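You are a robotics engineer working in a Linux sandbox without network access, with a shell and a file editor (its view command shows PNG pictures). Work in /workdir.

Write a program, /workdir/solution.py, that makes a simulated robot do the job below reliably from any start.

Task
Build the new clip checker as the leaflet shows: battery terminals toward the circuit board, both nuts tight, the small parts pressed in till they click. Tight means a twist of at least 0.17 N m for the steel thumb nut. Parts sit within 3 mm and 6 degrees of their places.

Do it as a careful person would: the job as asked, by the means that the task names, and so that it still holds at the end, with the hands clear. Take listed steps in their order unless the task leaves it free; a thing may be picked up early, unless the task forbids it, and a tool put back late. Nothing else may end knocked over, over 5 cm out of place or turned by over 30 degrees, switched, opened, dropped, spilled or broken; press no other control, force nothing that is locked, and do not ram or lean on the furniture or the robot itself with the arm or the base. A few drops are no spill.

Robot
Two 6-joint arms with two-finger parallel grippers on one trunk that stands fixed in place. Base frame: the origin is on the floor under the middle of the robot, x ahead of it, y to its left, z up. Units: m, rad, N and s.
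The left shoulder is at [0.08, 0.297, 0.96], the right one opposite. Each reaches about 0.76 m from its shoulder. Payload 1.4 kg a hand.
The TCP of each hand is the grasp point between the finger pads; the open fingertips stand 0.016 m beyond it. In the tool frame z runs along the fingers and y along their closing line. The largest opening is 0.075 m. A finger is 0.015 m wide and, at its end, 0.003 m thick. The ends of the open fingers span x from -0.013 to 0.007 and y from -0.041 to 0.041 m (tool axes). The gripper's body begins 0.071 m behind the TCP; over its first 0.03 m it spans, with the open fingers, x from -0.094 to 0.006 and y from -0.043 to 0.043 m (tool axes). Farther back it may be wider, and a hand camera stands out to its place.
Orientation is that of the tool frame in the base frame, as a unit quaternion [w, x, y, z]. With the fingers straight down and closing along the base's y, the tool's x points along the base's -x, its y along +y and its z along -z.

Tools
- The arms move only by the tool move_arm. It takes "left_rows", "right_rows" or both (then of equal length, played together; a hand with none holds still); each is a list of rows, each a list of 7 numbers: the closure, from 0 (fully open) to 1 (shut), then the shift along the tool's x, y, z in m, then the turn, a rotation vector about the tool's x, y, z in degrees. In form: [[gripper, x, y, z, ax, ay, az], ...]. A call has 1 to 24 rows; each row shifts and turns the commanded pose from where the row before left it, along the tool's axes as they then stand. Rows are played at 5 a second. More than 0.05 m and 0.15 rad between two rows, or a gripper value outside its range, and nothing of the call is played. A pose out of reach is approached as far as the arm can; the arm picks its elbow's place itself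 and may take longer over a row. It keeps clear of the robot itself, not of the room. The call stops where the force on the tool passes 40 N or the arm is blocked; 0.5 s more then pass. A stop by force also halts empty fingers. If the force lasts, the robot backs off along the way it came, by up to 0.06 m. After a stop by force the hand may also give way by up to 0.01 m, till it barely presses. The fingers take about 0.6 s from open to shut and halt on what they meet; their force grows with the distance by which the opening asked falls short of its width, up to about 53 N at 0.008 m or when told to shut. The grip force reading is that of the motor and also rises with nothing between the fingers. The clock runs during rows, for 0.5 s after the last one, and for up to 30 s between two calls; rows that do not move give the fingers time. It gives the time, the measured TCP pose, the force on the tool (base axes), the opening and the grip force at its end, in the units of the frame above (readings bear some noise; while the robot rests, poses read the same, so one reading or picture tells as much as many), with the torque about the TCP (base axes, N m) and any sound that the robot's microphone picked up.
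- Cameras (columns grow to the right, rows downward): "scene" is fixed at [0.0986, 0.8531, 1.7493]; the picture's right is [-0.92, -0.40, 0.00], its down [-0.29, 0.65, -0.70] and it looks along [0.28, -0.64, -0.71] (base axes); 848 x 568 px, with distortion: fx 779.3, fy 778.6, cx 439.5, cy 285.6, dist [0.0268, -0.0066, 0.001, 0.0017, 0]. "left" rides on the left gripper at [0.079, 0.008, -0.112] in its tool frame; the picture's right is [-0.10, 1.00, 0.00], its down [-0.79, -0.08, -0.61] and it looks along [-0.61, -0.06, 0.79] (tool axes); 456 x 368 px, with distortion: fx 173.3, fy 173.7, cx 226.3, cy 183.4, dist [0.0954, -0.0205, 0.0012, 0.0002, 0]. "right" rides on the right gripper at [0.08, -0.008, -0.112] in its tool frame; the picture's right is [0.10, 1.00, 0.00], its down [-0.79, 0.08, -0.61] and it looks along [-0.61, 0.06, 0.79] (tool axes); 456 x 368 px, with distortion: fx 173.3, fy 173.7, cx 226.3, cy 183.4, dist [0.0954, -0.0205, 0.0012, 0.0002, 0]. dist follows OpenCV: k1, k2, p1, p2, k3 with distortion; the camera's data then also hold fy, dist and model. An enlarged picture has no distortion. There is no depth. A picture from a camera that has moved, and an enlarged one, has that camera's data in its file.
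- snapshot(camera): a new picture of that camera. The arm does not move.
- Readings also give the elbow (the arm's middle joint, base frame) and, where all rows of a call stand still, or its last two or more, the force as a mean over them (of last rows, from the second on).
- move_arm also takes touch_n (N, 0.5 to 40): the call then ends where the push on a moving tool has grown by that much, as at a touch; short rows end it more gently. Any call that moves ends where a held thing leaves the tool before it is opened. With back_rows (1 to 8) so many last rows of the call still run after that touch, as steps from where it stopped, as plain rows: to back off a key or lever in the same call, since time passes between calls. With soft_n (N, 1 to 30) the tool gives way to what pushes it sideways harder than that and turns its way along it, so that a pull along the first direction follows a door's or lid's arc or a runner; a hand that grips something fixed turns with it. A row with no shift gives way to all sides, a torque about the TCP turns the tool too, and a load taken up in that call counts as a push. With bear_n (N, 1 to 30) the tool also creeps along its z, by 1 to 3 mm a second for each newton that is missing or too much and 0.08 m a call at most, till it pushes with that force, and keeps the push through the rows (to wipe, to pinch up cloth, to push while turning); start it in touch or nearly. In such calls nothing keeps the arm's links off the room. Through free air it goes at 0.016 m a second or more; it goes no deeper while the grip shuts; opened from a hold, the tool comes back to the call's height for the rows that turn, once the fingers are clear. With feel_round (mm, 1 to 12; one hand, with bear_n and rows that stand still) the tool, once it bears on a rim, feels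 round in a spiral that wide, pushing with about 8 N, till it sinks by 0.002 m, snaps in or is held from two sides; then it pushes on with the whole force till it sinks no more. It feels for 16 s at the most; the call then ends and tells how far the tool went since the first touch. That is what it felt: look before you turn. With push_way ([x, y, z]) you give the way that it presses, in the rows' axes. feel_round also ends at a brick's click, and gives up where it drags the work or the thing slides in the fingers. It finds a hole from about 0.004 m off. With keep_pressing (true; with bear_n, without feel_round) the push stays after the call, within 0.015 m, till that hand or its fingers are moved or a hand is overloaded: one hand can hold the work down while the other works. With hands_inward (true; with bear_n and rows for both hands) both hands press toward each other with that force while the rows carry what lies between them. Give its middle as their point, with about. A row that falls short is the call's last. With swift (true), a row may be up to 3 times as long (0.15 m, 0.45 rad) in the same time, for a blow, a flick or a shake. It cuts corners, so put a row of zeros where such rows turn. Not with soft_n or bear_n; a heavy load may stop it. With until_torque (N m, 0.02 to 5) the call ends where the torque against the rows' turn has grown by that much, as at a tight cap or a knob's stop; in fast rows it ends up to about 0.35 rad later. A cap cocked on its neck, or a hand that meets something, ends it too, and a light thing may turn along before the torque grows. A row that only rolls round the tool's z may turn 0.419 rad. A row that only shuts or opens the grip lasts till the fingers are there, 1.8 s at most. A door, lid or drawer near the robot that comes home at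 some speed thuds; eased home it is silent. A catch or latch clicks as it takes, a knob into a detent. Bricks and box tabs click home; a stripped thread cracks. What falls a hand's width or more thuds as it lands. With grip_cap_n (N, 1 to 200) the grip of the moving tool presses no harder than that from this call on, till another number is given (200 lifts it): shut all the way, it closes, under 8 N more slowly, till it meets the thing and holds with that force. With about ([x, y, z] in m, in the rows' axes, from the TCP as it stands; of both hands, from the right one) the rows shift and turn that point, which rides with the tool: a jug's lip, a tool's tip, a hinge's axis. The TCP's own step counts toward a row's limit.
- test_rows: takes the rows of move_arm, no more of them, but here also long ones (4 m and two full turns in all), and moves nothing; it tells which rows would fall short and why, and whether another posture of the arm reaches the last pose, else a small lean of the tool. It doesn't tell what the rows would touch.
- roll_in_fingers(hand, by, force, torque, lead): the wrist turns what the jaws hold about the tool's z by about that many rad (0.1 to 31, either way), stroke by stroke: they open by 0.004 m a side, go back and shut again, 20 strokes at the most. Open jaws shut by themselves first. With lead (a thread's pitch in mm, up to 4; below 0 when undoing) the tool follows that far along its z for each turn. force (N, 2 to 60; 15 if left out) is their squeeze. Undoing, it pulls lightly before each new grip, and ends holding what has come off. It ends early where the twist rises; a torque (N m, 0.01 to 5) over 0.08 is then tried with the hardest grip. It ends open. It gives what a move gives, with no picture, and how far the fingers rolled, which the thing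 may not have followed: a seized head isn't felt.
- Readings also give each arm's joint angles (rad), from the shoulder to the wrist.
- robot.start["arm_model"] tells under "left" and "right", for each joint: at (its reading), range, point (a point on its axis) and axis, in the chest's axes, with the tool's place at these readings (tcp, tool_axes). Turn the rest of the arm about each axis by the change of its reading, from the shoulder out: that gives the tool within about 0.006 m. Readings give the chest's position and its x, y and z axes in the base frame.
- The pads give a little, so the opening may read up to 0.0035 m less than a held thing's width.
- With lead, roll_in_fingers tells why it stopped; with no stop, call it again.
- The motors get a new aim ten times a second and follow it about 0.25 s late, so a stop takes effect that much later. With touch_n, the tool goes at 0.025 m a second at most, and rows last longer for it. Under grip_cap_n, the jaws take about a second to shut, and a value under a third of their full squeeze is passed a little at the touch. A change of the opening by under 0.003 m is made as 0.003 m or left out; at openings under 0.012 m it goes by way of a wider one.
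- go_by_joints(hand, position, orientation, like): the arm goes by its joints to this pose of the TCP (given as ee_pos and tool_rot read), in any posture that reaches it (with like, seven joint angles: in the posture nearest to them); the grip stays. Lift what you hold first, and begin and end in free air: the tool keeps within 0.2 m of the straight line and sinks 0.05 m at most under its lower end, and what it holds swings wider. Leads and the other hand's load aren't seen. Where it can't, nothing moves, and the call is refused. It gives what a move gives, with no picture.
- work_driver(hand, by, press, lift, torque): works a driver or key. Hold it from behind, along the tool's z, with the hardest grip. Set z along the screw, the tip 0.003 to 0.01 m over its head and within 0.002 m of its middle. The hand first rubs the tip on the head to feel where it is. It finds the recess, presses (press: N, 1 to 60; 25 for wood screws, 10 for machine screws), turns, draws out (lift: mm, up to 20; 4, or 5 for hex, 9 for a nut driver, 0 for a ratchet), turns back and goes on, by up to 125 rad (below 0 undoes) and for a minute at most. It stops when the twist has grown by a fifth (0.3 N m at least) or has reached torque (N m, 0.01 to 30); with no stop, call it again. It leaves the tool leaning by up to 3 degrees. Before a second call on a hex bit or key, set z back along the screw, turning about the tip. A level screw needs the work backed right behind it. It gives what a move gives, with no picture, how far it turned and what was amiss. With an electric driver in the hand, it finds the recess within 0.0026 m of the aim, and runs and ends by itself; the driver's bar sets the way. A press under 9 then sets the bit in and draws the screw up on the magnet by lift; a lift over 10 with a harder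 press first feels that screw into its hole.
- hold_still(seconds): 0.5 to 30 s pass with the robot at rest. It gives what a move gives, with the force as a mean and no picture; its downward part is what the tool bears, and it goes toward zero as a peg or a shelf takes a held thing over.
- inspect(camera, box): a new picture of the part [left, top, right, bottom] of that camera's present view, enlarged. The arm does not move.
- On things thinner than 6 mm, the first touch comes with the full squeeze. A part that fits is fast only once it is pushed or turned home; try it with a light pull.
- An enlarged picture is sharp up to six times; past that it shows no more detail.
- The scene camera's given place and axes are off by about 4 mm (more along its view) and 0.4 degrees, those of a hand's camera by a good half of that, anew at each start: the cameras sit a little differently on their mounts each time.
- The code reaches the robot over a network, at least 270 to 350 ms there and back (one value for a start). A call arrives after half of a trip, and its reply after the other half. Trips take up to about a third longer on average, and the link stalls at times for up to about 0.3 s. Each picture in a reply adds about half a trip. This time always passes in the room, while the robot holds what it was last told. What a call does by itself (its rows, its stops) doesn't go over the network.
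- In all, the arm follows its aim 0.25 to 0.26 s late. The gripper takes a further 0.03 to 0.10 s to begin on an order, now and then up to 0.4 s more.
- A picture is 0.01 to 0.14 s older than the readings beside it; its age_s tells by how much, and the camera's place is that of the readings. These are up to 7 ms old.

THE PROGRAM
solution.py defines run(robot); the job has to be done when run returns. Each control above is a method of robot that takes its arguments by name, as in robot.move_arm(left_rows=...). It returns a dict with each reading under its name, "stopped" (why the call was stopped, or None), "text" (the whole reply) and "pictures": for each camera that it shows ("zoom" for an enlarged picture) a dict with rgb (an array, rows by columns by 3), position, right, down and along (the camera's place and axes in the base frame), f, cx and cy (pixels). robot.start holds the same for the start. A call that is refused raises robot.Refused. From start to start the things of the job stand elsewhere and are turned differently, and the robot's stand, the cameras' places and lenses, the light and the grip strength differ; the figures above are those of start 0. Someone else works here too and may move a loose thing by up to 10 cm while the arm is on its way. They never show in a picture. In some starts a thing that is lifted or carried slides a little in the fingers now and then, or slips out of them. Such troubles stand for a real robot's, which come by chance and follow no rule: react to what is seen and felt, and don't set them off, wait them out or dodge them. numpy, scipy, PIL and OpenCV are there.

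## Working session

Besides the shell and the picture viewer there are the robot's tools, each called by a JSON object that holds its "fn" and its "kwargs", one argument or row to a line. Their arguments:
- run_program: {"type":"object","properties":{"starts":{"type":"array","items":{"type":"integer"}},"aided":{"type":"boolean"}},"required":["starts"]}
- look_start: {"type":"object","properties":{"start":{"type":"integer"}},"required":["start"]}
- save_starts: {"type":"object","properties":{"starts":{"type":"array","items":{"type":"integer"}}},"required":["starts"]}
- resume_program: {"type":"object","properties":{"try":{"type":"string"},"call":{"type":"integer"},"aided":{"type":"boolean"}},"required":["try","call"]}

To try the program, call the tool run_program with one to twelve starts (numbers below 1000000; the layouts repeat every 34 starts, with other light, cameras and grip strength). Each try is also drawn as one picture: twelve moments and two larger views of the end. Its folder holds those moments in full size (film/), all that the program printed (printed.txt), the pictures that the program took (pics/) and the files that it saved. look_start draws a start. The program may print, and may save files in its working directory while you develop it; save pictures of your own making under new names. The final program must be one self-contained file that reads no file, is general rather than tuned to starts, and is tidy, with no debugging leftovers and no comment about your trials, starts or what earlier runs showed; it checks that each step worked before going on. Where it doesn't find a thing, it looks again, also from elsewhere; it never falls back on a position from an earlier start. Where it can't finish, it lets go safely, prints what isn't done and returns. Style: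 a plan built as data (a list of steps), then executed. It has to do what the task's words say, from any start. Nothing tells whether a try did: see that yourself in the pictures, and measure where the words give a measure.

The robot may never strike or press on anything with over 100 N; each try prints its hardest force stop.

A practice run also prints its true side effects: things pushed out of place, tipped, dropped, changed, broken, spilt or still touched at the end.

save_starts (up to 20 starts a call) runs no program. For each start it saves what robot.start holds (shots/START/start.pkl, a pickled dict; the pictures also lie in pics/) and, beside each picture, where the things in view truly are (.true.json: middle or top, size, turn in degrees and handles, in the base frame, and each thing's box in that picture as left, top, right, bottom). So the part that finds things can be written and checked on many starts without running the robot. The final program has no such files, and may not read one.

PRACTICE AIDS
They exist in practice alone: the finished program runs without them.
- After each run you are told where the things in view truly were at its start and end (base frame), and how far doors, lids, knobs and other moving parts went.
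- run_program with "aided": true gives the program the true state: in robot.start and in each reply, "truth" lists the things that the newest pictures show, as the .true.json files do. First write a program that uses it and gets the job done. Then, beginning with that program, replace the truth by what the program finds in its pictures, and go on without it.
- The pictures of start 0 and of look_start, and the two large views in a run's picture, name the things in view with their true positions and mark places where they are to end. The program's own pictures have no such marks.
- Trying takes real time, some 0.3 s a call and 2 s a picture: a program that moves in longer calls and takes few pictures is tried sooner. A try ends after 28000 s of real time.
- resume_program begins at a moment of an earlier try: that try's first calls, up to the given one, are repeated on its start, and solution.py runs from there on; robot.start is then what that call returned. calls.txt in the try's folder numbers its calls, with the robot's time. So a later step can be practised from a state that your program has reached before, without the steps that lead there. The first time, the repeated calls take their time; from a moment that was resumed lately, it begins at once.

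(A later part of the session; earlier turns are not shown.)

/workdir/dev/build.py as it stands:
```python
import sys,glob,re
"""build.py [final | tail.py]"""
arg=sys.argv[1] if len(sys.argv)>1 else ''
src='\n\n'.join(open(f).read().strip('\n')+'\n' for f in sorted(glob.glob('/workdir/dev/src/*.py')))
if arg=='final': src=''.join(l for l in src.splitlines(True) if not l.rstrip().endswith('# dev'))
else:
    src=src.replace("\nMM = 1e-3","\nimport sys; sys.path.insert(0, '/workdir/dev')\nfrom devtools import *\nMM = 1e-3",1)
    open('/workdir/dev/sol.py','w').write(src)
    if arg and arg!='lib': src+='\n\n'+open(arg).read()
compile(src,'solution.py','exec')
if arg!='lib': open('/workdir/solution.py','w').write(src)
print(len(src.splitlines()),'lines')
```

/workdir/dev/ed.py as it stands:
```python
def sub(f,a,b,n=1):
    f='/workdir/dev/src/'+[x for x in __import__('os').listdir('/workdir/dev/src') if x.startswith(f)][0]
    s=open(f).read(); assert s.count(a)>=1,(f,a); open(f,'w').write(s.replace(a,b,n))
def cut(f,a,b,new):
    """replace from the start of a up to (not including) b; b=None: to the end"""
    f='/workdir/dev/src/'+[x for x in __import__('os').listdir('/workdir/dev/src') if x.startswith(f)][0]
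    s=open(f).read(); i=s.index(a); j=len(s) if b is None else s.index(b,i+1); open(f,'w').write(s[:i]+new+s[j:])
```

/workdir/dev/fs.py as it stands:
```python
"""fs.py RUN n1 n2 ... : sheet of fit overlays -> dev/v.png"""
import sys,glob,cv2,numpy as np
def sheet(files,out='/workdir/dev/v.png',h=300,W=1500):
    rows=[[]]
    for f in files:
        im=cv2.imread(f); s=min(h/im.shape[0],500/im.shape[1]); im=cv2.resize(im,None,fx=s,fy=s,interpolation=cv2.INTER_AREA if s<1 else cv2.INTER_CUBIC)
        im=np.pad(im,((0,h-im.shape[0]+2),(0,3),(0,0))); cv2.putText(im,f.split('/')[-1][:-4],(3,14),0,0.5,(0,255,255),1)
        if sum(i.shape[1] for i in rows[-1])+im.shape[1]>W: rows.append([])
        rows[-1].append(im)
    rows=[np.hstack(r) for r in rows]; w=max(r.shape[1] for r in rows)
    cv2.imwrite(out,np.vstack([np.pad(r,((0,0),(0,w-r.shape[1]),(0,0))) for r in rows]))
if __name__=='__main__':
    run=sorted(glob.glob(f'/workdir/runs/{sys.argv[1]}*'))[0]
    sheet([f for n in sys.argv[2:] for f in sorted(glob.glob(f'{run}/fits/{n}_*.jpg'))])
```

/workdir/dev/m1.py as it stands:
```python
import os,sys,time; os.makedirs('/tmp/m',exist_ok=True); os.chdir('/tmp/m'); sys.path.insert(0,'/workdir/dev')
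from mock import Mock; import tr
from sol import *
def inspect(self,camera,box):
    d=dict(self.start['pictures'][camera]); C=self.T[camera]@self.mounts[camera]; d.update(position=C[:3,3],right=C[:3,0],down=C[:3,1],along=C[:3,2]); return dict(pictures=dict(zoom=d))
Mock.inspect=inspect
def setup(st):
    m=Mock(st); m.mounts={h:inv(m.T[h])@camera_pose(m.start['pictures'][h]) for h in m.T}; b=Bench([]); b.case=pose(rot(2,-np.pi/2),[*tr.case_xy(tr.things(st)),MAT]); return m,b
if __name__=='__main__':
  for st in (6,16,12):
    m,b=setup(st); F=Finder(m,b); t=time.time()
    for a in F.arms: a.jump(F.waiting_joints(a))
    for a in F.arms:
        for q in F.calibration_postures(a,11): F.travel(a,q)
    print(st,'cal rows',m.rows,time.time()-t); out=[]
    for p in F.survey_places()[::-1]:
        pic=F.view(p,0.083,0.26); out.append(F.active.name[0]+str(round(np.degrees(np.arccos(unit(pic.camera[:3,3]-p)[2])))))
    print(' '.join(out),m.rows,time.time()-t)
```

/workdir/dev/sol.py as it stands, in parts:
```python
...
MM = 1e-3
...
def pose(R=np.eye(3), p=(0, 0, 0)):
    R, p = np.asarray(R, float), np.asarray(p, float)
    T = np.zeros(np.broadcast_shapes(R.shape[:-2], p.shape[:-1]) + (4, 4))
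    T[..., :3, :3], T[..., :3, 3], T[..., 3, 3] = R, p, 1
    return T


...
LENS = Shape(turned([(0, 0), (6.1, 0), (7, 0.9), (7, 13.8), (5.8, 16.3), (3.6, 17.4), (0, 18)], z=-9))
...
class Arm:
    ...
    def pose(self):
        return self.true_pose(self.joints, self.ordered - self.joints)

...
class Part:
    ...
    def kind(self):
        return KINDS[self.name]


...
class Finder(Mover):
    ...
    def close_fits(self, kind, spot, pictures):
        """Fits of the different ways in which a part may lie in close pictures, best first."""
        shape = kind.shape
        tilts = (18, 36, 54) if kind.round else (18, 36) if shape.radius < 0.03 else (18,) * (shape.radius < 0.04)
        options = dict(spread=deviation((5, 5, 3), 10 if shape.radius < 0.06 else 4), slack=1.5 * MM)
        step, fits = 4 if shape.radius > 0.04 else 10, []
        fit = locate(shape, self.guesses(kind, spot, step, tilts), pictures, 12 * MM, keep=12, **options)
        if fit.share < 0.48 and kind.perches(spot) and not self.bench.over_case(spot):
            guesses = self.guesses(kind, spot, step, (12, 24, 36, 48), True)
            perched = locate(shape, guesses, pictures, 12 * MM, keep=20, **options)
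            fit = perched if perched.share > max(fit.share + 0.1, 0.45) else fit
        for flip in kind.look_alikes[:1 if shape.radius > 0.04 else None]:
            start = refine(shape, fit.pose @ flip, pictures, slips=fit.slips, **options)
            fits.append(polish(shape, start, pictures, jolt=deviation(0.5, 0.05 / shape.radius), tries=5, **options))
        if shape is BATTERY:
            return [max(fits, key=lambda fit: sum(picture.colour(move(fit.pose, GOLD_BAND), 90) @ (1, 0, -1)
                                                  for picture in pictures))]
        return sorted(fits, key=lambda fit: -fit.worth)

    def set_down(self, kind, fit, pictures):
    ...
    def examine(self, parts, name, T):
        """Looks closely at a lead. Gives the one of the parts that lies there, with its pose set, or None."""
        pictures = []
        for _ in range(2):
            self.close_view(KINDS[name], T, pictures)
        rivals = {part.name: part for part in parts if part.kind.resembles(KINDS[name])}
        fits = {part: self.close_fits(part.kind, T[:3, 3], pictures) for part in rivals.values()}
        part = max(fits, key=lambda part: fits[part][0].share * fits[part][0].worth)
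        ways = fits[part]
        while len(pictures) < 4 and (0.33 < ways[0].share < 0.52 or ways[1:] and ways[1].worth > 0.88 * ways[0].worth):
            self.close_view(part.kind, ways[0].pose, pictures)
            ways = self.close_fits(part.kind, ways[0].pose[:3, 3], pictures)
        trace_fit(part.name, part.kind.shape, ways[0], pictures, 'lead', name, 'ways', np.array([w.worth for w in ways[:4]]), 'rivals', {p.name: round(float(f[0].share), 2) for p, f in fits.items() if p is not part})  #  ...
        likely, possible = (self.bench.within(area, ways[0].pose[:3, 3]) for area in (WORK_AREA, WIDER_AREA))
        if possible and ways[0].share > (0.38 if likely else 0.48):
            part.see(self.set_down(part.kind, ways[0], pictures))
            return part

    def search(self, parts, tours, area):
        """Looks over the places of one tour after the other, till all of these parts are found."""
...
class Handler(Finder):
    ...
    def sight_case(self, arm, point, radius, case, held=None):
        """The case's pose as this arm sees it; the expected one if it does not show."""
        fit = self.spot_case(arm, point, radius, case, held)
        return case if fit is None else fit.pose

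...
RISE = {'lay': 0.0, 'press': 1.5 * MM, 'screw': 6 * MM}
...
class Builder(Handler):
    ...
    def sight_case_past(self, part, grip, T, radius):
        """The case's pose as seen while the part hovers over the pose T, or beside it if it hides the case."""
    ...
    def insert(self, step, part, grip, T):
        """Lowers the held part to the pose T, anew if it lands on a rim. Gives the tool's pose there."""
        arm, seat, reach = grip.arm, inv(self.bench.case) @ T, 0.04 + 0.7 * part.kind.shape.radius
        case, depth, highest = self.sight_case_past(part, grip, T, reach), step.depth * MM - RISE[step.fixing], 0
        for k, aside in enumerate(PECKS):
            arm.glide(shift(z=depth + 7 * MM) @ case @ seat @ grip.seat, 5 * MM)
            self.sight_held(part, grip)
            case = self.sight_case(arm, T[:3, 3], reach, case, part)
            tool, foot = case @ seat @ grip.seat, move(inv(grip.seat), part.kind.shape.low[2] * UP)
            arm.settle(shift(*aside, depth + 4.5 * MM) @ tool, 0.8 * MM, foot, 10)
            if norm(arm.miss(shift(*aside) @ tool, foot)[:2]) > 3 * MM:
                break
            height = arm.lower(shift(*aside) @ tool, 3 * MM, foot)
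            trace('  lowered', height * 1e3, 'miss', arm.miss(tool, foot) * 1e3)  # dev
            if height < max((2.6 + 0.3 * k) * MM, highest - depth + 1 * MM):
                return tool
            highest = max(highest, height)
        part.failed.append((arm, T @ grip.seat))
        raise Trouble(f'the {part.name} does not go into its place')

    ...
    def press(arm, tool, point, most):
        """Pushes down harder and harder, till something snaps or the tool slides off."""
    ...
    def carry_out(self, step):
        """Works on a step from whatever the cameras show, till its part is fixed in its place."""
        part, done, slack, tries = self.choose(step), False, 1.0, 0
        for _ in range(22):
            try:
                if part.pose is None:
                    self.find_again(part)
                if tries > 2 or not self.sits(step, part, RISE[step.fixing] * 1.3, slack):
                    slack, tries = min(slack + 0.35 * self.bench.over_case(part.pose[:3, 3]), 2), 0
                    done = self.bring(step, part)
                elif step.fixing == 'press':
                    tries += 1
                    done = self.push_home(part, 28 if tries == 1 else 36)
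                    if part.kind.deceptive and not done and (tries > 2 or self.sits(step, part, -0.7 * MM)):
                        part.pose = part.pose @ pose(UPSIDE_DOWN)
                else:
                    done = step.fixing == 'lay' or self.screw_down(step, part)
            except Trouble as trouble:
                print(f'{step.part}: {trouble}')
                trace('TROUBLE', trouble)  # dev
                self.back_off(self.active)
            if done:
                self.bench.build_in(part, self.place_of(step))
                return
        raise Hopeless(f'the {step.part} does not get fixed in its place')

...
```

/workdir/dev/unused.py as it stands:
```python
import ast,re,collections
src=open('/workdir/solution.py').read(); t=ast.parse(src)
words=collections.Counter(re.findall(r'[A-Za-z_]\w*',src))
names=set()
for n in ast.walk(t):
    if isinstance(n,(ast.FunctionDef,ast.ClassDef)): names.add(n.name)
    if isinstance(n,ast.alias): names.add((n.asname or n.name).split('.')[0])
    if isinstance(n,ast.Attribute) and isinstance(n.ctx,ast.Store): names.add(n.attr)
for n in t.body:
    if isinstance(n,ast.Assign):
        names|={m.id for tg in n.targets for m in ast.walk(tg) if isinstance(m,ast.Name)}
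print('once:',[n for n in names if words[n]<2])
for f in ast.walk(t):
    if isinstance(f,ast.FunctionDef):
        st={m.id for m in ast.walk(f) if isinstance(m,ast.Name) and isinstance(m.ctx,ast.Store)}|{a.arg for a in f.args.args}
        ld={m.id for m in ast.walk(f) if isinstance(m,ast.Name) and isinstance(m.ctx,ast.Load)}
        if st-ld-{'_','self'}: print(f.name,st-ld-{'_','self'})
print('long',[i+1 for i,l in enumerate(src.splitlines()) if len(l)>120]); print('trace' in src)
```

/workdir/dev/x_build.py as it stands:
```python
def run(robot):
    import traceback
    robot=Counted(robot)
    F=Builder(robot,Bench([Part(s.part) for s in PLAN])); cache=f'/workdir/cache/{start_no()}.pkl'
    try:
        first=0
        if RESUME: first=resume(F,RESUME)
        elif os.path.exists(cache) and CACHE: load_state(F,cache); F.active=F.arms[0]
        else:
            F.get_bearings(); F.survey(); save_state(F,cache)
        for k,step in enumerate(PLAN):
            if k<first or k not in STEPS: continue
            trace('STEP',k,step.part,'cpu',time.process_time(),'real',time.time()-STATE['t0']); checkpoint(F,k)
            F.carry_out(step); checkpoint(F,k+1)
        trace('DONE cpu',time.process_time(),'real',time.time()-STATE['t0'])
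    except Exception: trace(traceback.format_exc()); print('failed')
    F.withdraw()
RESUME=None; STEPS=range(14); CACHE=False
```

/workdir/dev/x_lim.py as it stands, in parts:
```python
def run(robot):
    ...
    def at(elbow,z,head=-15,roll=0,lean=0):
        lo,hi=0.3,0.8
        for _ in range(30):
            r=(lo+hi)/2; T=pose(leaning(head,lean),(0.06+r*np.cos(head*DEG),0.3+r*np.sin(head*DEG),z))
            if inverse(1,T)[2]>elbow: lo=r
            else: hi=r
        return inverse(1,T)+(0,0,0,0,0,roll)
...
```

```bash
cd /workdir/dev; cat > e74.py <<'E'
from ed import *
sub('g_','''        return sorted(fits, key=lambda fit: -fit.worth)
''','''        return sorted(fits, key=lambda fit: -fit.share if shape is LENS else -fit.worth)

    @staticmethod
    def in_doubt(kind, ways):
        """Whether it takes more pictures to tell if a part lies there, and in which of the ways."""
        best = ways[0]
        on_its_dome = kind.shape is LENS and best.pose[2, 2] < -0.8
        return 0.33 < best.share < 0.52 or on_its_dome or any(way.worth > 0.88 * best.worth for way in ways[1:])
''')
sub('g_','''while len(pictures) < 4 and (0.33 < ways[0].share < 0.52 or ways[1:] and ways[1].worth > 0.88 * ways[0].worth):''','''while len(pictures) < 4 and self.in_doubt(part.kind, ways):''')
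sub('j_','''        case, depth, highest = self.sight_case_past(part, grip, T, reach), step.depth * MM - RISE[step.fixing], 0
''','''        case = first_seen = self.sight_case_past(part, grip, T, reach)
        depth, highest = step.depth * MM - RISE[step.fixing], 0
''')
sub('j_','case = self.sight_case(arm, T[:3, 3], reach, case, part)','case = self.sight_case(arm, T[:3, 3], reach, first_seen, part)')
sub('j_','if height < max((2.6 + 0.3 * k) * MM, highest - depth + 1 * MM):','if height < max((2.6 + 0.3 * k) * MM, 0.22 * depth, highest - depth + 1 * MM):')
sub('j_','for _ in range(22):','for _ in range(30):')
E
PYTHONPATH=. python3 e74.py; python3 build.py lib; python3 - <<'E'
import re,glob,numpy as np
# how often does the case estimate change in later pecks, and by how much?
vec=lambda s: np.array(s.split(),float)
tot=[]
for f in sorted(glob.glob('/workdir/runs/03[356]_start*/log.txt')):
    seq=None
    for l in open(f):
        if 'give True' in l: seq=[]; name=l
        if 'STEP' in l: step=l.split('STEP')[1].split('cpu')[0]
        if seq is None: continue
        m=re.search(r'fit\d+ case .*len (\d+) at \[([^\]]*)\] tilt ([\d.]+) moved \[([^\]]*)\]',l)
        if m: seq.append((vec(m.group(2)),float(m.group(3)),vec(m.group(4))))
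        m=re.search(r'lowered ([-\d.]+)',l)
        if m: seq.append(float(m.group(1)))
        if 'press' in l or 'measure' in l or 'TROUBLE' in l:
            lows=[s for s in seq if isinstance(s,float)]
            if len(lows)>2:
                print(f.split('/')[3],step,' | '.join(f'{s:.1f}' if isinstance(s,float) else f'({s[2][0]:.1f},{s[2][1]:.1f},{s[2][2]:.1f} t{s[1]})' for s in seq[:14])[:260])
            if lows: tot.append(len(lows))
            seq=None
print(np.bincount(tot))
E
```

```text
2237 lines
033_start10  0 battery  (-0.1,1.7,-0.5 t0.6) | (-0.0,-0.1,0.1 t1.0) | 3.4 | (0.6,-1.1,0.0 t0.8) | 6.2 | (-0.3,-0.4,0.1 t0.7) | 2.6 | (0.2,1.4,-0.4 t0.6) | (1.1,0.1,0.0 t0.3)
033_start10  1 ballast  (-0.2,-0.1,1.0 t0.4) | (0.5,1.5,-0.9 t0.5) | 2.8 | (0.4,-0.6,0.1 t0.5) | 4.2 | (-0.1,0.3,0.3 t0.4) | 3.1 | (0.9,0.5,0.4 t0.2) | (1.3,-0.2,0.6 t0.4)
033_start12  0 battery  (0.9,1.0,0.6 t0.5) | (0.2,1.1,-0.9 t0.4) | 4.1 | (0.6,-0.9,0.2 t0.6) | 4.1 | (0.1,0.2,-0.0 t0.4) | 3.0 | (1.6,1.1,1.3 t0.6) | (-0.5,1.7,0.6 t0.5)
033_start12  7 nut  (1.0,-1.9,-0.1 t0.5) | (1.3,-2.5,0.4 t0.3) | (-0.6,0.8,-1.1 t0.5) | 5.3 | (0.4,0.1,2.1 t0.3) | 3.4 | (0.2,-0.5,-0.1 t0.3) | -2.1 | (-0.9,0.8,3.4 t0.9) | (-0.9,-1.1,-0.7 t0.6) | (0.7,0.6,-0.1 t0.6)
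033_start16  6 nut  (0.8,1.7,-0.2 t0.2) | (1.3,-0.1,-0.3 t0.1) | 6.2 | (-1.9,-0.2,0.1 t0.2) | 7.0 | (-0.1,-0.0,-0.2 t0.2) | 1.3 | (-0.6,0.5,0.4 t0.2) | (-1.1,1.1,-0.3 t0.9)
033_start16  11 red lens  (-0.1,0.4,-0.3 t0.1) | (0.2,0.5,-0.1 t0.3) | 7.0 | (0.1,0.1,1.4 t0.3) | 8.2 | (-0.5,-0.0,-0.1 t0.3) | 4.2
033_start17  4 relay  (0.1,-1.8,-0.8 t0.7) | (-0.2,-0.7,-0.4 t0.5) | 3.7 | (-1.4,-1.4,-0.8 t0.3) | 5.1 | (0.5,0.9,0.2 t0.1) | 3.5 | (-0.8,-0.9,-0.2 t0.2) | 4.8 | (1.2,2.1,0.5 t0.1) | 4.1 | (-0.4,-1.4,-0.1 t0.1) | 5.2
033_start17  11 red lens  (0.5,-0.0,-0.7 t0.7) | (1.2,-1.4,0.1 t0.5) | 4.0 | (0.5,-0.8,0.3 t0.3) | 7.5 | (-0.6,1.1,0.2 t0.3) | 8.0 | (-0.6,0.3,-0.7 t0.4) | 9.3 | (0.6,-0.1,-0.2 t0.4) | 8.8 | (-0.0,0.2,0.8 t0.4) | 8.0
033_start4  0 battery  (1.4,0.7,-0.8 t0.5) | (0.1,0.3,-0.5 t0.5) | 4.1 | (-0.0,-0.9,-0.0 t0.7) | 5.7 | (0.6,0.9,0.3 t0.8) | 4.2 | (-0.1,-0.1,-0.2 t0.7) | 1.9 | (1.6,0.8,-0.6 t0.5) | (-0.9,-1.2,-0.1 t0.3)
033_start4  0 battery  (0.3,0.9,-0.1 t0.2) | (-0.4,0.1,-0.2 t0.2) | 4.0 | (0.3,-0.4,0.3 t0.4) | 3.4 | (0.1,-0.5,0.3 t0.4) | -1.6 | (0.3,0.6,-0.1 t0.3) | (0.0,-1.4,-0.2 t0.4)
033_start4  10 nest  (1.8,-1.7,0.2 t0.3) | (-0.7,-0.8,0.1 t0.4) | 7.1 | (0.2,0.5,0.2 t0.3) | 6.3 | (-0.0,-0.2,-0.1 t0.4) | -1.3 | (1.0,-3.1,0.5 t0.2) | (0.9,-0.8,0.4 t0.2)
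035_start12  5 panel  (0.0,0.0,0.0 t0.0) | (-0.4,4.1,2.6 t0.6) | (0.0,0.0,0.0 t0.6) | 11.7 | (0.0,0.0,0.0 t0.6) | 12.0 | (0.0,0.0,0.0 t0.6) | 13.3 | (0.0,0.0,0.0 t0.6) | -3.2 | (0.2,4.1,1.6 t1.1) | (-2.1,1.5,-1.2 t0.1)
035_start12  6 nut  (-2.1,2.7,-0.5 t0.4) | (0.4,0.0,-0.1 t0.3) | 5.5 | (-2.7,-1.5,-1.5 t0.5) | 7.6 | (1.5,1.8,0.2 t0.5) | 6.6 | (0.3,0.4,-0.2 t0.5) | 1.9 | (-2.0,4.0,-2.2 t0.4) | (-2.5,2.5,-1.1 t0.2)
035_start2  1 ballast  (-0.7,1.7,-0.2 t0.3) | (-0.1,-0.9,-0.1 t0.2) | 3.0 | (0.1,-0.4,0.1 t0.3) | 3.3 | (-1.1,-1.2,-0.1 t0.3) | -0.5 | (-1.5,0.0,0.1 t0.5) | (-0.7,0.2,0.9 t0.6)
035_start3  0 battery  (0.8,-0.6,0.6 t0.8) | (0.6,0.7,-1.4 t0.6) | 4.3 | (0.1,0.2,-0.5 t0.6) | 5.6 | (0.1,0.2,-0.8 t0.8) | 5.6 | (0.5,-0.2,0.3 t0.9) | 4.8 | (-0.8,-0.7,-0.3 t0.9) | 6.6 | (0.1,-0.1,0.3 t0.9) | 5.9
035_start5  0 battery  (-1.0,2.7,0.5 t0.4) | (0.2,-0.6,-0.6 t0.3) | 4.0 | (0.8,-0.5,0.0 t0.3) | 3.4 | (-1.1,0.4,-0.0 t0.5) | 5.5 | (0.4,-0.0,0.2 t0.5) | -0.1 | (-0.6,2.3,0.6 t0.2) | (-0.7,-0.2,-0.1 t0.4)
035_start5  11 red lens  (1.8,-1.5,0.4 t0.6) | (0.5,0.8,0.6 t0.6) | 3.5 | (0.9,1.8,0.6 t0.4) | 3.0 | (-0.5,-1.9,0.1 t0.3) | -0.5 | (2.5,-0.6,1.7 t0.5) | (2.2,-0.3,-0.1 t0.2)
035_start7  0 battery  (-0.5,1.5,1.5 t0.2) | (-0.8,0.9,-0.1 t0.4) | 3.6 | (0.2,-1.0,-2.4 t0.2) | 5.8 | (0.6,-0.8,-0.0 t0.1) | 2.7 | (-0.6,1.7,-0.9 t0.4) | (-0.7,-0.5,-0.1 t0.4)
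035_start9  0 battery  (0.3,-0.1,0.3 t0.2) | (-0.6,-0.2,-0.3 t0.2) | 2.8 | (0.0,-0.2,0.2 t0.1) | 3.4 | (0.7,0.1,0.3 t0.2) | 1.8 | (0.5,0.9,0.4 t0.2) | (1.1,2.0,-0.2 t0.4)
036_start0  0 battery  (-0.2,2.8,-0.4 t0.2) | (-0.7,-0.3,0.2 t0.0) | 3.1 | (1.4,0.1,0.4 t0.2) | 4.3 | (-0.6,-1.3,-0.6 t0.1) | 0.7 | (-0.0,3.0,0.3 t0.1) | (-1.9,-1.9,-0.8 t0.4)
036_start0  4 relay  (0.6,-0.8,-1.2 t0.8) | (-0.8,-1.6,0.7 t0.5) | 3.3 | (0.3,-0.7,-0.4 t0.7) | 4.4 | (-0.0,-0.0,0.3 t0.7) | 4.3 | (0.0,1.0,-0.3 t0.6) | 4.5 | (0.3,-0.1,0.7 t0.6) | 3.8
036_start0  5 panel  (0.6,0.3,-0.8 t0.6) | (-0.1,0.4,-0.6 t1.1) | 2.8 | (0.2,-0.3,-1.9 t1.6) | 21.8 | (-0.0,0.1,-2.2 t2.2) | 23.5 | (-0.0,-3.1,-0.1 t2.4) | 23.2 | (0.4,0.2,0.5 t2.4) | 23.6 | (-0.7,2.0,2.1 t2.9) | 22.9
036_start6  7 nut  (1.5,-0.4,3.0 t1.1) | (0.2,-0.8,-1.4 t0.6) | 7.8 | (0.6,-0.3,-0.2 t0.4) | 7.6 | (0.4,0.5,-0.2 t0.4) | 1.9 | (2.3,-0.6,2.4 t0.7) | (2.5,-2.5,1.0 t0.3)
036_start6  13 orange lens  (3.1,-0.0,0.5 t0.3) | (-0.2,-0.1,0.1 t0.4) | 3.4 | (0.3,0.1,0.3 t0.4) | 3.8 | (-0.1,-0.3,0.0 t0.3) | 3.0 | (2.8,-1.4,0.9 t0.2) | (3.0,-0.6,0.2 t0.2)
036_start7  0 battery  (-1.6,3.1,0.8 t0.6) | (0.9,-0.9,0.8 t0.5) | 3.2 | (-0.5,-0.3,-2.0 t0.3) | 6.6 | (-1.1,0.9,0.0 t0.2) | 1.8 | (-1.5,2.2,-0.5 t0.4) | (0.0,-0.2,0.8 t0.5)
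036_start7  12 green lens  (2.1,0.4,0.8 t0.5) | (-0.2,0.8,-0.6 t0.5) | 2.9 | (0.5,0.2,0.0 t0.5) | 3.6 | (-0.5,-0.1,-0.3 t0.4) | 3.7 | (0.3,0.5,0.1 t0.5) | 0.5
036_start8  7 nut  (0.6,0.1,-0.6 t0.9) | (-0.7,0.6,-0.0 t0.9) | 6.6 | (1.4,-1.4,0.2 t0.8) | 5.9 | (0.4,-0.1,0.2 t0.8) | 0.7 | (1.9,-0.5,-0.6 t0.9) | (-0.4,0.8,0.2 t0.4)
[  0 210  20  17   5   1   4]
```

```bash
cd /workdir/dev; python3 build.py final; python3 unused.py; cp -r src src_037; python3 m2.py 2 2>&1 | tail -2; python3 build.py x_build.py
```

```text
2205 lines
once: ['run']
long []
True
2 batter 308r 25s | ballas 150r 1s | circui 142r 1s | buzzer 152r 2s | relay 135r 1s | panel 138r 1s | nut 354r 3s | nut 374r 2s | key to 132r 2s | rocker 108r 1s | nest 141r 1s | red le 345r 8s | green  331r 8s | orange 310r 7s
2257 lines
```

{"fn": "run_program", "kwargs": {
  "starts": [14,15,18,19,4,17]
}}

```text
start 14: the program ran to its end; ended at 3118 s after 1611 calls; force stops 0; side effects: none; picture: runs/037_start14/film.png
truly, at the start (base frame, m): ballast block middle [0.577, -0.133, 0.758], turned -86.0 degrees; block battery middle [0.325, -0.014, 0.758], turned -33.0 degrees; circuit board middle [0.547, -0.058, 0.759], turned -90.0 degrees; checker panel middle [0.522, 0.263, 0.757], turned 0.0 degrees; plug-in relay middle [0.413, 0.08, 0.759], turned 137.0 degrees; buzzer middle [0.361, 0.049, 0.758], turned -170.0 degrees; test nest middle [0.4, -0.059, 0.761], turned 171.0 degrees; rocker unit middle [0.414, 0.039, 0.759], turned -32.0 degrees; test key top middle [0.397, -0.146, 0.758], turned 172.0 degrees; orange lamp lens middle [0.329, -0.154, 0.757], turned 22.0 degrees; green lamp lens middle [0.473, -0.047, 0.757], turned 71.0 degrees; red lamp lens middle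 [0.366, 0.106, 0.757], turned -134.0 degrees; steel thumb nut middle [0.359, 0.15, 0.757], turned 27.0 degrees; steel thumb nut middle [0.595, 0.058, 0.757], turned 83.0 degrees; folded blue t-shirt middle [0.447, -0.299, 0.77], turned -89.0 degrees; folded green t-shirt middle [0.453, -0.294, 0.75], turned -91.0 degrees
truly, at the end (base frame, m): ballast block middle [0.532, 0.114, 0.762], turned -90.0 degrees; block battery middle [0.481, 0.116, 0.762], turned 90.0 degrees; circuit board middle [0.508, 0.049, 0.769], turned -90.0 degrees; checker panel middle [0.507, 0.079, 0.795], turned -90.0 degrees; plug-in relay middle [0.529, 0.035, 0.771], turned 91.0 degrees; buzzer middle [0.494, 0.035, 0.77], turned -151.0 degrees; test nest middle [0.526, 0.104, 0.804], turned -90.0 degrees; rocker unit middle [0.471, 0.114, 0.801], turned 90.0 degrees; test key top middle [0.464, 0.06, 0.801], turned 46.0 degrees; orange lamp lens middle [0.547, 0.057, 0.801], turned -149.0 degrees; green lamp lens middle [0.519, 0.057, 0.801], turned 81.0 degrees; red lamp lens middle [0.491, 0.057, 0.801], turned -96.0 degrees; steel thumb nut middle [0.52, 0.01, 0.799], turned -130.0 degrees; steel thumb nut middle [0.519, 0.15, 0.799], turned -12.0 degrees; folded blue t-shirt middle [0.447, -0.299, 0.77], turned -89.0 degrees; folded green t-shirt middle [0.453, -0.294, 0.75], turned -91.0 degrees
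truly, parts that move: sample box lid flap turns from 90 (shut) to 0 (open) degrees: 0 at the start, 0 to 0 on the way, 0 at the end

start 15: the program ran to its end; ended at 2276 s after 858 calls; force stops 0; side effects: none; picture: runs/037_start15/film.png
truly, at the start (base frame, m): ballast block middle [0.242, -0.22, 0.752], turned -100.0 degrees; block battery middle [0.258, -0.129, 0.758], turned -23.0 degrees; circuit board middle [0.529, -0.169, 0.759], turned 100.0 degrees; checker panel middle [0.469, 0.181, 0.757], turned 30.0 degrees; plug-in relay middle [0.337, -0.116, 0.759], turned -50.0 degrees; buzzer middle [0.386, -0.261, 0.758], turned -134.0 degrees; test nest middle [0.364, 0.03, 0.761], turned 42.0 degrees; rocker unit middle [0.312, -0.183, 0.759], turned 68.0 degrees; test key top middle [0.45, -0.166, 0.758], turned 139.0 degrees; orange lamp lens middle [0.536, -0.298, 0.747], turned 174.0 degrees; green lamp lens middle [0.586, -0.054, 0.749], turned -20.0 degrees; red lamp lens middle [0.385, -0.185, 0.757], turned -26.0 degrees; steel thumb nut middle [0.249, 0.055, 0.75], turned -32.0 degrees; steel thumb nut middle [0.299, 0.206, 0.757], turned -86.0 degrees; assembly board middle [0.412, -0.02, 0.751], turned -90.0 degrees; checker case middle [0.457, -0.02, 0.777], turned -90.0 degrees
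truly, at the end (base frame, m): ballast block middle [0.242, -0.22, 0.752], turned -99.0 degrees; block battery middle [0.43, 0.014, 0.762], turned -90.0 degrees; circuit board middle [0.529, -0.169, 0.759], turned 100.0 degrees; checker panel middle [0.469, 0.181, 0.757], turned 30.0 degrees; plug-in relay middle [0.337, -0.116, 0.759], turned -50.0 degrees; buzzer middle [0.386, -0.261, 0.758], turned -135.0 degrees; test nest middle [0.364, 0.03, 0.761], turned 42.0 degrees; rocker unit middle [0.312, -0.183, 0.759], turned 68.0 degrees; test key top middle [0.45, -0.166, 0.758], turned 139.0 degrees; orange lamp lens middle [0.536, -0.298, 0.747], turned 174.0 degrees; green lamp lens middle [0.586, -0.054, 0.749], turned -20.0 degrees; red lamp lens middle [0.385, -0.185, 0.757], turned -26.0 degrees; steel thumb nut middle [0.249, 0.055, 0.75], turned -31.0 degrees; steel thumb nut middle [0.299, 0.206, 0.757], turned -86.0 degrees; assembly board middle [0.412, -0.02, 0.751], turned -90.0 degrees; checker case middle [0.457, -0.019, 0.777], turned -90.0 degrees
truly, parts that move: sample box lid flap turns from 90 (shut) to 0 (open) degrees: 0 at the start, 0 to 0 on the way, 0 at the end; sample box lid turns from 90 (shut) to 0 (open) degrees: 0 at the start, 0 to 0 on the way, 0 at the end
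battery: the left arm was stopped: stopped in row 7 (left hand): the held thing left the tool; the commanded pose is now the measured one
battery: the battery is not held as planned
failed

start 18: the program ran to its end; ended at 3746 s after 1828 calls; force stops 0; side effects: none; picture: runs/037_start18/film.png
truly, at the start (base frame, m): ballast block middle [0.561, -0.133, 0.753], turned 179.0 degrees; block battery middle [0.457, -0.083, 0.758], turned -95.0 degrees; circuit board middle [0.537, -0.049, 0.759], turned -153.0 degrees; checker panel middle [0.472, 0.313, 0.757], turned 0.0 degrees; plug-in relay middle [0.263, -0.013, 0.759], turned 144.0 degrees; buzzer middle [0.459, -0.023, 0.758], turned 56.0 degrees; test nest middle [0.272, 0.105, 0.761], turned -20.0 degrees; rocker unit middle [0.41, -0.045, 0.759], turned -53.0 degrees; test key top middle [0.38, 0.022, 0.758], turned -77.0 degrees; orange lamp lens middle [0.33, 0.072, 0.757], turned -119.0 degrees; green lamp lens middle [0.275, 0.374, 0.757], turned -31.0 degrees; red lamp lens middle [0.312, 0.031, 0.757], turned -94.0 degrees; steel thumb nut middle [0.319, 0.224, 0.757], turned -160.0 degrees; steel thumb nut middle [0.554, 0.171, 0.757], turned 66.0 degrees; folded blue t-shirt middle [0.397, -0.249, 0.77], turned -89.0 degrees; assembly board middle [0.412, 0.13, 0.751], turned -90.0 degrees
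truly, at the end (base frame, m): ballast block middle [0.483, 0.165, 0.762], turned -90.0 degrees; block battery middle [0.431, 0.165, 0.762], turned -90.0 degrees; circuit board middle [0.458, 0.1, 0.769], turned -90.0 degrees; checker panel middle [0.458, 0.13, 0.795], turned -90.0 degrees; plug-in relay middle [0.479, 0.086, 0.771], turned -89.0 degrees; buzzer middle [0.444, 0.086, 0.77], turned -101.0 degrees; test nest middle [0.476, 0.155, 0.804], turned -90.0 degrees; rocker unit middle [0.421, 0.165, 0.801], turned 90.0 degrees; test key top middle [0.415, 0.111, 0.801], turned -65.0 degrees; orange lamp lens middle [0.498, 0.108, 0.801], turned -26.0 degrees; green lamp lens middle [0.47, 0.108, 0.801], turned 29.0 degrees; red lamp lens middle [0.442, 0.108, 0.801], turned -31.0 degrees; steel thumb nut middle [0.47, 0.061, 0.799], turned 24.0 degrees; steel thumb nut middle [0.47, 0.201, 0.799], turned -121.0 degrees; folded blue t-shirt middle [0.397, -0.249, 0.77], turned -89.0 degrees; assembly board middle [0.412, 0.13, 0.751], turned -90.0 degrees
truly, parts that move: sample box lid flap turns from 90 (shut) to 0 (open) degrees: 0 at the start, 0 to 0 on the way, 0 at the end
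battery: the battery does not go into its place
panel: the left arm was stopped: stopped in row 8 (left hand): the held thing left the tool; the commanded pose is now the measured one
nut: the left arm was stopped: stopped in row 9 (left hand): the held thing left the tool; the commanded pose is now the measured one

start 19: the program ran to its end; ended at 3832 s after 1808 calls; force stops 0; side effects: none; picture: runs/037_start19/film.png
truly, at the start (base frame, m): ballast block middle [0.623, -0.013, 0.755], turned 38.0 degrees; block battery middle [0.635, -0.165, 0.753], turned 41.0 degrees; circuit board middle [0.438, -0.161, 0.759], turned -100.0 degrees; checker panel middle [0.539, 0.212, 0.757], turned 168.0 degrees; plug-in relay middle [0.402, 0.049, 0.759], turned 74.0 degrees; buzzer middle [0.317, -0.125, 0.758], turned 6.0 degrees; test nest middle [0.359, 0.044, 0.761], turned -113.0 degrees; rocker unit middle [0.288, 0.112, 0.747], turned 39.0 degrees; test key top middle [0.541, -0.091, 0.758], turned 9.0 degrees; orange lamp lens middle [0.315, 0.02, 0.757], turned -24.0 degrees; green lamp lens middle [0.627, -0.11, 0.747], turned -168.0 degrees; red lamp lens middle [0.364, -0.149, 0.757], turned 146.0 degrees; steel thumb nut middle [0.296, 0.201, 0.749], turned 136.0 degrees; steel thumb nut middle [0.398, 0.158, 0.757], turned -76.0 degrees; folded blue t-shirt middle [0.447, -0.349, 0.77], turned -89.0 degrees; folded green t-shirt middle [0.453, -0.344, 0.75], turned -91.0 degrees
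truly, at the end (base frame, m): ballast block middle [0.533, 0.063, 0.762], turned 90.0 degrees; block battery middle [0.481, 0.064, 0.762], turned -90.0 degrees; circuit board middle [0.507, -0.002, 0.769], turned -90.0 degrees; checker panel middle [0.508, 0.029, 0.795], turned -90.0 degrees; plug-in relay middle [0.528, -0.016, 0.771], turned 90.0 degrees; buzzer middle [0.493, -0.016, 0.77], turned -131.0 degrees; test nest middle [0.526, 0.054, 0.804], turned 90.0 degrees; rocker unit middle [0.471, 0.064, 0.801], turned 89.0 degrees; test key top middle [0.465, 0.01, 0.801], turned -107.0 degrees; orange lamp lens middle [0.548, 0.006, 0.801], turned -127.0 degrees; green lamp lens middle [0.52, 0.007, 0.801], turned -173.0 degrees; red lamp lens middle [0.492, 0.007, 0.801], turned 19.0 degrees; steel thumb nut middle [0.519, -0.041, 0.799], turned -169.0 degrees; steel thumb nut middle [0.52, 0.099, 0.799], turned 150.0 degrees; folded blue t-shirt middle [0.447, -0.349, 0.77], turned -89.0 degrees; folded green t-shirt middle [0.453, -0.344, 0.75], turned -91.0 degrees
truly, parts that move: sample box lid flap turns from 90 (shut) to 0 (open) degrees: 0 at the start, 0 to 0 on the way, 0 at the end; sample box lid turns from 90 (shut) to 0 (open) degrees: 0 at the start, 0 to 0 on the way, 0 at the end
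nut: the right arm was stopped: stopped in row 9 (right hand): the held thing left the tool; the commanded pose is now the measured one
orange lens: there is no way to bring the orange lens to its place

start 4: the program ran to its end; ended at 3409 s after 1669 calls; force stops 0; side effects: none; picture: runs/037_start4/film.png
truly, at the start (base frame, m): ballast block middle [0.536, -0.11, 0.748], turned 94.0 degrees; block battery middle [0.363, -0.13, 0.758], turned -98.0 degrees; circuit board middle [0.447, -0.058, 0.759], turned -90.0 degrees; checker panel middle [0.442, 0.24, 0.757], turned -174.0 degrees; plug-in relay middle [0.193, 0.181, 0.749], turned 176.0 degrees; buzzer middle [0.221, -0.142, 0.758], turned -76.0 degrees; test nest middle [0.237, 0.344, 0.757], turned 105.0 degrees; rocker unit middle [0.54, 0.082, 0.751], turned 16.0 degrees; test key top middle [0.301, -0.136, 0.758], turned -93.0 degrees; orange lamp lens middle [0.225, 0.115, 0.757], turned 144.0 degrees; green lamp lens middle [0.197, 0.24, 0.749], turned 19.0 degrees; red lamp lens middle [0.577, 0.058, 0.747], turned -140.0 degrees; steel thumb nut middle [0.285, 0.15, 0.757], turned 65.0 degrees; steel thumb nut middle [0.265, -0.042, 0.757], turned -42.0 degrees; assembly board middle [0.362, 0.08, 0.751], turned -90.0 degrees; checker case middle [0.407, 0.08, 0.777], turned -90.0 degrees
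truly, at the end (base frame, m): ballast block middle [0.431, 0.113, 0.762], turned 90.0 degrees; block battery middle [0.379, 0.113, 0.762], turned -90.0 degrees; circuit board middle [0.407, 0.048, 0.769], turned -90.0 degrees; checker panel middle [0.407, 0.078, 0.795], turned -90.0 degrees; plug-in relay middle [0.428, 0.034, 0.771], turned -92.0 degrees; test nest middle [0.425, 0.103, 0.804], turned 90.0 degrees; rocker unit middle [0.37, 0.113, 0.801], turned 88.0 degrees; test key top middle [0.364, 0.059, 0.801], turned 79.0 degrees; orange lamp lens middle [0.447, 0.057, 0.801], turned 4.0 degrees; green lamp lens middle [0.419, 0.056, 0.801], turned -120.0 degrees; red lamp lens middle [0.391, 0.056, 0.801], turned -86.0 degrees; steel thumb nut middle [0.419, 0.149, 0.799], turned -81.0 degrees; steel thumb nut middle [0.419, 0.009, 0.799], turned -69.0 degrees; assembly board middle [0.362, 0.08, 0.751], turned -90.0 degrees; checker case middle [0.407, 0.079, 0.777], turned -90.0 degrees; orange t-shirt middle [0.361, 0.451, 0.77], its own corners (two of the hem, then the upper outer ends) [[0.307, 0.433, 0.741], [0.319, 0.496, 0.741], [0.348, 0.547, 0.741], [0.407, 0.429, 0.745]], the middle of its top edge [0.35, 0.504, 0.771], 21% lying open
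truly, parts that move: sample box lid flap turns from 90 (shut) to 0 (open) degrees: 0 at the start, 0 to 0 on the way, 0 at the end
ballast: the right arm was stopped: stopped in row 7 (right hand): the held thing left the tool; the commanded pose is now the measured one
nut: the fingers miss the nut

start 17: the program ran to its end; ended at 4241 s after 2094 calls; force stops 0; side effects: none; picture: runs/037_start17/film.png
truly, at the start (base frame, m): ballast block middle [0.306, -0.05, 0.757], turned 71.0 degrees; block battery middle [0.484, -0.163, 0.758], turned 179.0 degrees; circuit board middle [0.547, -0.108, 0.759], turned -90.0 degrees; checker panel middle [0.519, 0.228, 0.757], turned 174.0 degrees; plug-in relay middle [0.286, 0.003, 0.747], turned -168.0 degrees; buzzer middle [0.365, -0.083, 0.758], turned 63.0 degrees; test nest middle [0.318, 0.291, 0.758], turned -66.0 degrees; rocker unit middle [0.456, -0.097, 0.759], turned 163.0 degrees; test key top middle [0.364, 0.309, 0.749], turned -170.0 degrees; orange lamp lens middle [0.53, -0.182, 0.757], turned 32.0 degrees; green lamp lens middle [0.414, 0.22, 0.757], turned -80.0 degrees; red lamp lens middle [0.344, -0.161, 0.757], turned 45.0 degrees; steel thumb nut middle [0.417, 0.023, 0.757], turned 150.0 degrees; steel thumb nut middle [0.421, -0.03, 0.757], turned 171.0 degrees; folded blue t-shirt middle [0.447, -0.349, 0.77], turned -89.0 degrees; orange t-shirt middle [0.461, 0.401, 0.77], its own corners (two of the hem, then the upper outer ends) [[0.407, 0.383, 0.741], [0.419, 0.446, 0.741], [0.448, 0.497, 0.741], [0.507, 0.379, 0.745]], the middle of its top edge [0.45, 0.454, 0.771], 21% lying open
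truly, at the end (base frame, m): ballast block middle [0.532, 0.063, 0.762], turned 90.0 degrees; block battery middle [0.48, 0.062, 0.762], turned -90.0 degrees; circuit board middle [0.507, -0.002, 0.769], turned -90.0 degrees; checker panel middle [0.507, 0.029, 0.795], turned -90.0 degrees; plug-in relay middle [0.528, -0.016, 0.771], turned -89.0 degrees; buzzer middle [0.493, -0.016, 0.77], turned -71.0 degrees; test nest middle [0.526, 0.054, 0.804], turned 89.0 degrees; rocker unit middle [0.471, 0.064, 0.801], turned 88.0 degrees; test key top middle [0.464, 0.01, 0.801], turned 161.0 degrees; orange lamp lens middle [0.547, 0.007, 0.801], turned -175.0 degrees; green lamp lens middle [0.519, 0.007, 0.801], turned 151.0 degrees; red lamp lens middle [0.491, 0.007, 0.801], turned -107.0 degrees; steel thumb nut middle [0.519, 0.099, 0.799], turned 7.0 degrees; steel thumb nut middle [0.519, -0.041, 0.799], turned -81.0 degrees; folded blue t-shirt middle [0.447, -0.349, 0.77], turned -89.0 degrees; orange t-shirt middle [0.461, 0.401, 0.77], its own corners (two of the hem, then the upper outer ends) [[0.407, 0.383, 0.741], [0.419, 0.446, 0.741], [0.448, 0.497, 0.741], [0.507, 0.379, 0.745]], the middle of its top edge [0.45, 0.454, 0.771], 21% lying open
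truly, parts that move: sample box right lid wing turns from 90 (shut) to 0 (open) degrees: 0 at the start, 0 to 0 on the way, 0 at the end; sample box lid flap turns from 90 (shut) to 0 (open) degrees: 0 at the start, 0 to 0 on the way, 0 at the end
ballast: go_by_joints was refused: it found no way there; nothing moved
orange lens: the orange lens does not go into its place
orange lens: the orange lens does not go into its place
```

```bash
cd /workdir; grep -v "    lower \|TEXT \['stops" runs/037_start15/log.txt | awk '/STEP 1 /,0' | sed -e 's/ c[0-9]*\]/]/' | tr -s ' ' | cut -c1-170 | (head -24; echo ...; tail -14); grep "ballast" runs/037_start15/log.txt | head -4 | cut -c1-170
```

```text
...
[237s c96] lead ballast 0.75 [ 235.75 -219.06  748.11]
[393s c138] fit9 battery pics [60, 61] share 0.75 len 416 at [ 254.4 -128.3  755.4] tilt 20.8 lead battery ways [228.52] rivals {'ballast': 0.69}
[475s c166] fit14 ballast pics [72, 73] share 0.75 len 428 at [ 235.5 -217.4  750.7] tilt 14.5 lead ballast ways [235.59] rivals {}
[1549s c602] lead ballast 0.75 [ 234.2  -218.4   748.36]
```

```bash
cd /workdir; grep "battery" runs/037_start14/log.txt | sed -e 's/ c[0-9]*\]/]/' | tr -s ' ' | cut -c1-170 | head -20
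```

```text
[244s] lead battery 0.64 [327.91 -9.62 756.18]
[416s] fit11 battery pics [61, 62] share 0.66 len 382 at [324.6 -7.6 754.9] tilt 179.3 lead battery ways [173.44] rivals {'ballast': 0.52}
[590s] STEP 0 battery cpu 122.7583 real 760.1866
[590s] ROUTE battery left cost 1.0905 [0. 0.39 0.7 0. ] direct True lean 0.0012 opening 0.042 tip [1.5 0. 1. ]
[604s] fit20 sight battery pics [84] share 0.55 len 362 at [326.1 -8.7 758.1] tilt 179.8 moved [ 1.55 -0.5 -0.11 -0.16 -0.01 -0.34]
[617s] fit21 held battery pics [85] share 0.59 len 353 at [325.2 -9.1 790.2] tilt 179.4 moved [-1.61 -0.12 -0.79 0.26 0.28 -0.28] opening 0.0253
[626s] fit22 held battery pics [86] share 0.53 len 350 at [485.5 117.5 799.4] tilt 179.1 moved [-0.11 -0.01 0.31 0.05 -1.03 0.17] opening 0.0253
[630s] fit24 held battery pics [88] share 0.52 len 356 at [484.7 118.7 770.2] tilt 180.0 moved [ 0.15 0.05 -0.17 -0.08 0.13 0.06] opening 0.0253
[673s] fit28 measure battery pics [90, 91] share 0.58 len 347 at [485.2 118.8 761.9] tilt 0.7 off [ 1.27 -1.37 -0.3 -0.52 -0.43 -0.3 ]
```

```bash
cd /workdir; grep -v "    lower \|TEXT \['stops" runs/037_start15/log.txt | sed -e 's/ c[0-9]*\]/]/' | tr -s ' ' | cut -c1-150 | grep -n "STEP\|TROUBLE\|ROUTE\|Error\|missing\|measure\|give \|File" | head -40; tail -25 runs/037_start15/log.txt | cut -c1-170
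```

```text
37:[569s] missing []
38:[569s] missing []
39:[569s] STEP 0 battery cpu 124.2546 real 725.8699
40:[569s] ROUTE battery right cost 8.3368 [0.34 0.31 inf 0. ] direct False lean 11.0559 opening 0.042 tip [-10.08 0. -3.36]
45:[626s] give False [328. -40. 758.2] tilt 0.0 lean 27.8902 opening 0.042 q [0.47 0.59 2.2 0.16 1.09 1.9 ]
48:[651s] ROUTE battery left cost 1.0958 [0. 0.39 0.71 0. ] direct True lean 0.0 opening 0.042 tip [-4.5 0. -1. ]
53:[679s] give True [431.81 16.44 762.2 ] tilt 0.0 lean 1.0931 opening 0.042 q [ 0.74 1.05 1.04 1.01 1.57 -0.88]
61:[730s] fit31 measure battery pics [93, 94] share 0.47 len 372 at [431.5 16.4 764.3] tilt 11.7 off [ 0.03 -0.27 2.07 11.71 0.11 -0.86]
62:[730s] ROUTE battery left cost 2.9139 [1.27 0.64 1. 0. ] direct True lean 21.709 opening 0.062 tip [-1.5 3.13 -0.46]
67:[756s] give True [432.4 16.44 763.03] tilt 4.0 lean 18.423 opening 0.062 q [0.7 0.78 1.53 0.51 1.77 0.62]
75:[803s] fit40 measure battery pics [101, 102] share 0.53 len 333 at [430.7 15.5 761.1] tilt 3.6 off [ 0.95 -1.07 -1.13 3.61 0.38 -0.21]
76:[803s] ROUTE battery left cost 2.4842 [0.84 0.64 1. 0. ] direct True lean 13.6149 opening 0.062 tip [-1.5 3.13 -0.46]
80:[829s] TEXT ['stopped in row 7 (left hand): the held thing left the tool; the commanded pose is now the measured one'] stopped in row 7 (left hand): t
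81:[835s] TROUBLE the left arm was stopped: stopped in row 7 (left hand): the held thing left the tool; the commanded pose is now the measured one
89:[891s] ROUTE battery right cost 2.4929 [0.85 0.64 1. 0. ] direct True lean 10.8786 opening 0.062 tip [-1.5 3.13 -0.46]
93:[944s] TROUBLE the battery is not held as planned
117:[1463s] missing ['battery']
148:[1884s] missing ['battery']
157:[2261s] missing ['battery']
159: File "solution.py", line 2253, in run
162: File "solution.py", line 2162, in carry_out
165: File "solution.py", line 1514, in find_again
[1839s c688] fit80 buzzer pics [242, 243] share 0.79 len 91 at [ 383.  -261.5  756.7] tilt 0.5 lead buzzer ways [53.23 39.74 17.23 14.63] rivals {}
[1856s c694] fit81 orange lens pics [244, 245] share 0.66 len 97 at [ 532.8 -301.2  745.2] tilt 89.0 lead orange lens ways [44.52 24.46] rivals {}
[1856s c694] lead battery 0.34 [509.8  250.54 751.15]
[1884s c702] fit82 battery pics [246, 247] share 0.29 len 353 at [492.1 251.7 761.3] tilt 142.1 lead battery ways [30.94] rivals {}
[1884s c702] missing ['battery']
[2005s c757] lead battery 0.58 [657.58 -30.6  748.1 ]
[2026s c762] fit83 battery pics [273, 274] share 0.31 len 332 at [648.2 -36.9 744.5] tilt 82.6 lead battery ways [35.35] rivals {}
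[2026s c762] lead battery 0.47 [ 663.3  -191.83  748.75]
[2061s c772] fit84 battery pics [275, 276, 277] share 0.22 len 331 at [ 650.8 -198.5  744. ] tilt 89.9 lead battery ways [6.98] rivals {}
[2192s c836] lead battery 0.44 [662.56 -93.55 755.51]
[2246s c850] fit85 battery pics [308, 309, 310, 311] share 0.32 len 376 at [ 654.4 -102.   755.5] tilt 6.2 lead battery ways [43.83] rivals {}
[2246s c850] lead battery 0.38 [656.95  14.19 747.24]
[2261s c854] fit86 battery pics [312, 313] share 0.26 len 423 at [666.6   4.4 744. ] tilt 170.3 lead battery ways [26.21] rivals {}
[2261s c854] missing ['battery']
[2261s c854] Traceback (most recent call last):
  File "solution.py", line 2253, in run
    F.carry_out(step); checkpoint(F,k+1)
    ~~~~~~~~~~~^^^^^^
  File "solution.py", line 2162, in carry_out
    self.find_again(part)
    ~~~~~~~~~~~~~~~^^^^^^
  File "solution.py", line 1514, in find_again
    raise Hopeless(f'the {part.name} is nowhere to be seen')
<run_path>.Hopeless: the battery is nowhere to be seen
```

```bash
cd /workdir; python3 dev/fs.py 037_start14 11 28
```

```text
(no output)
```

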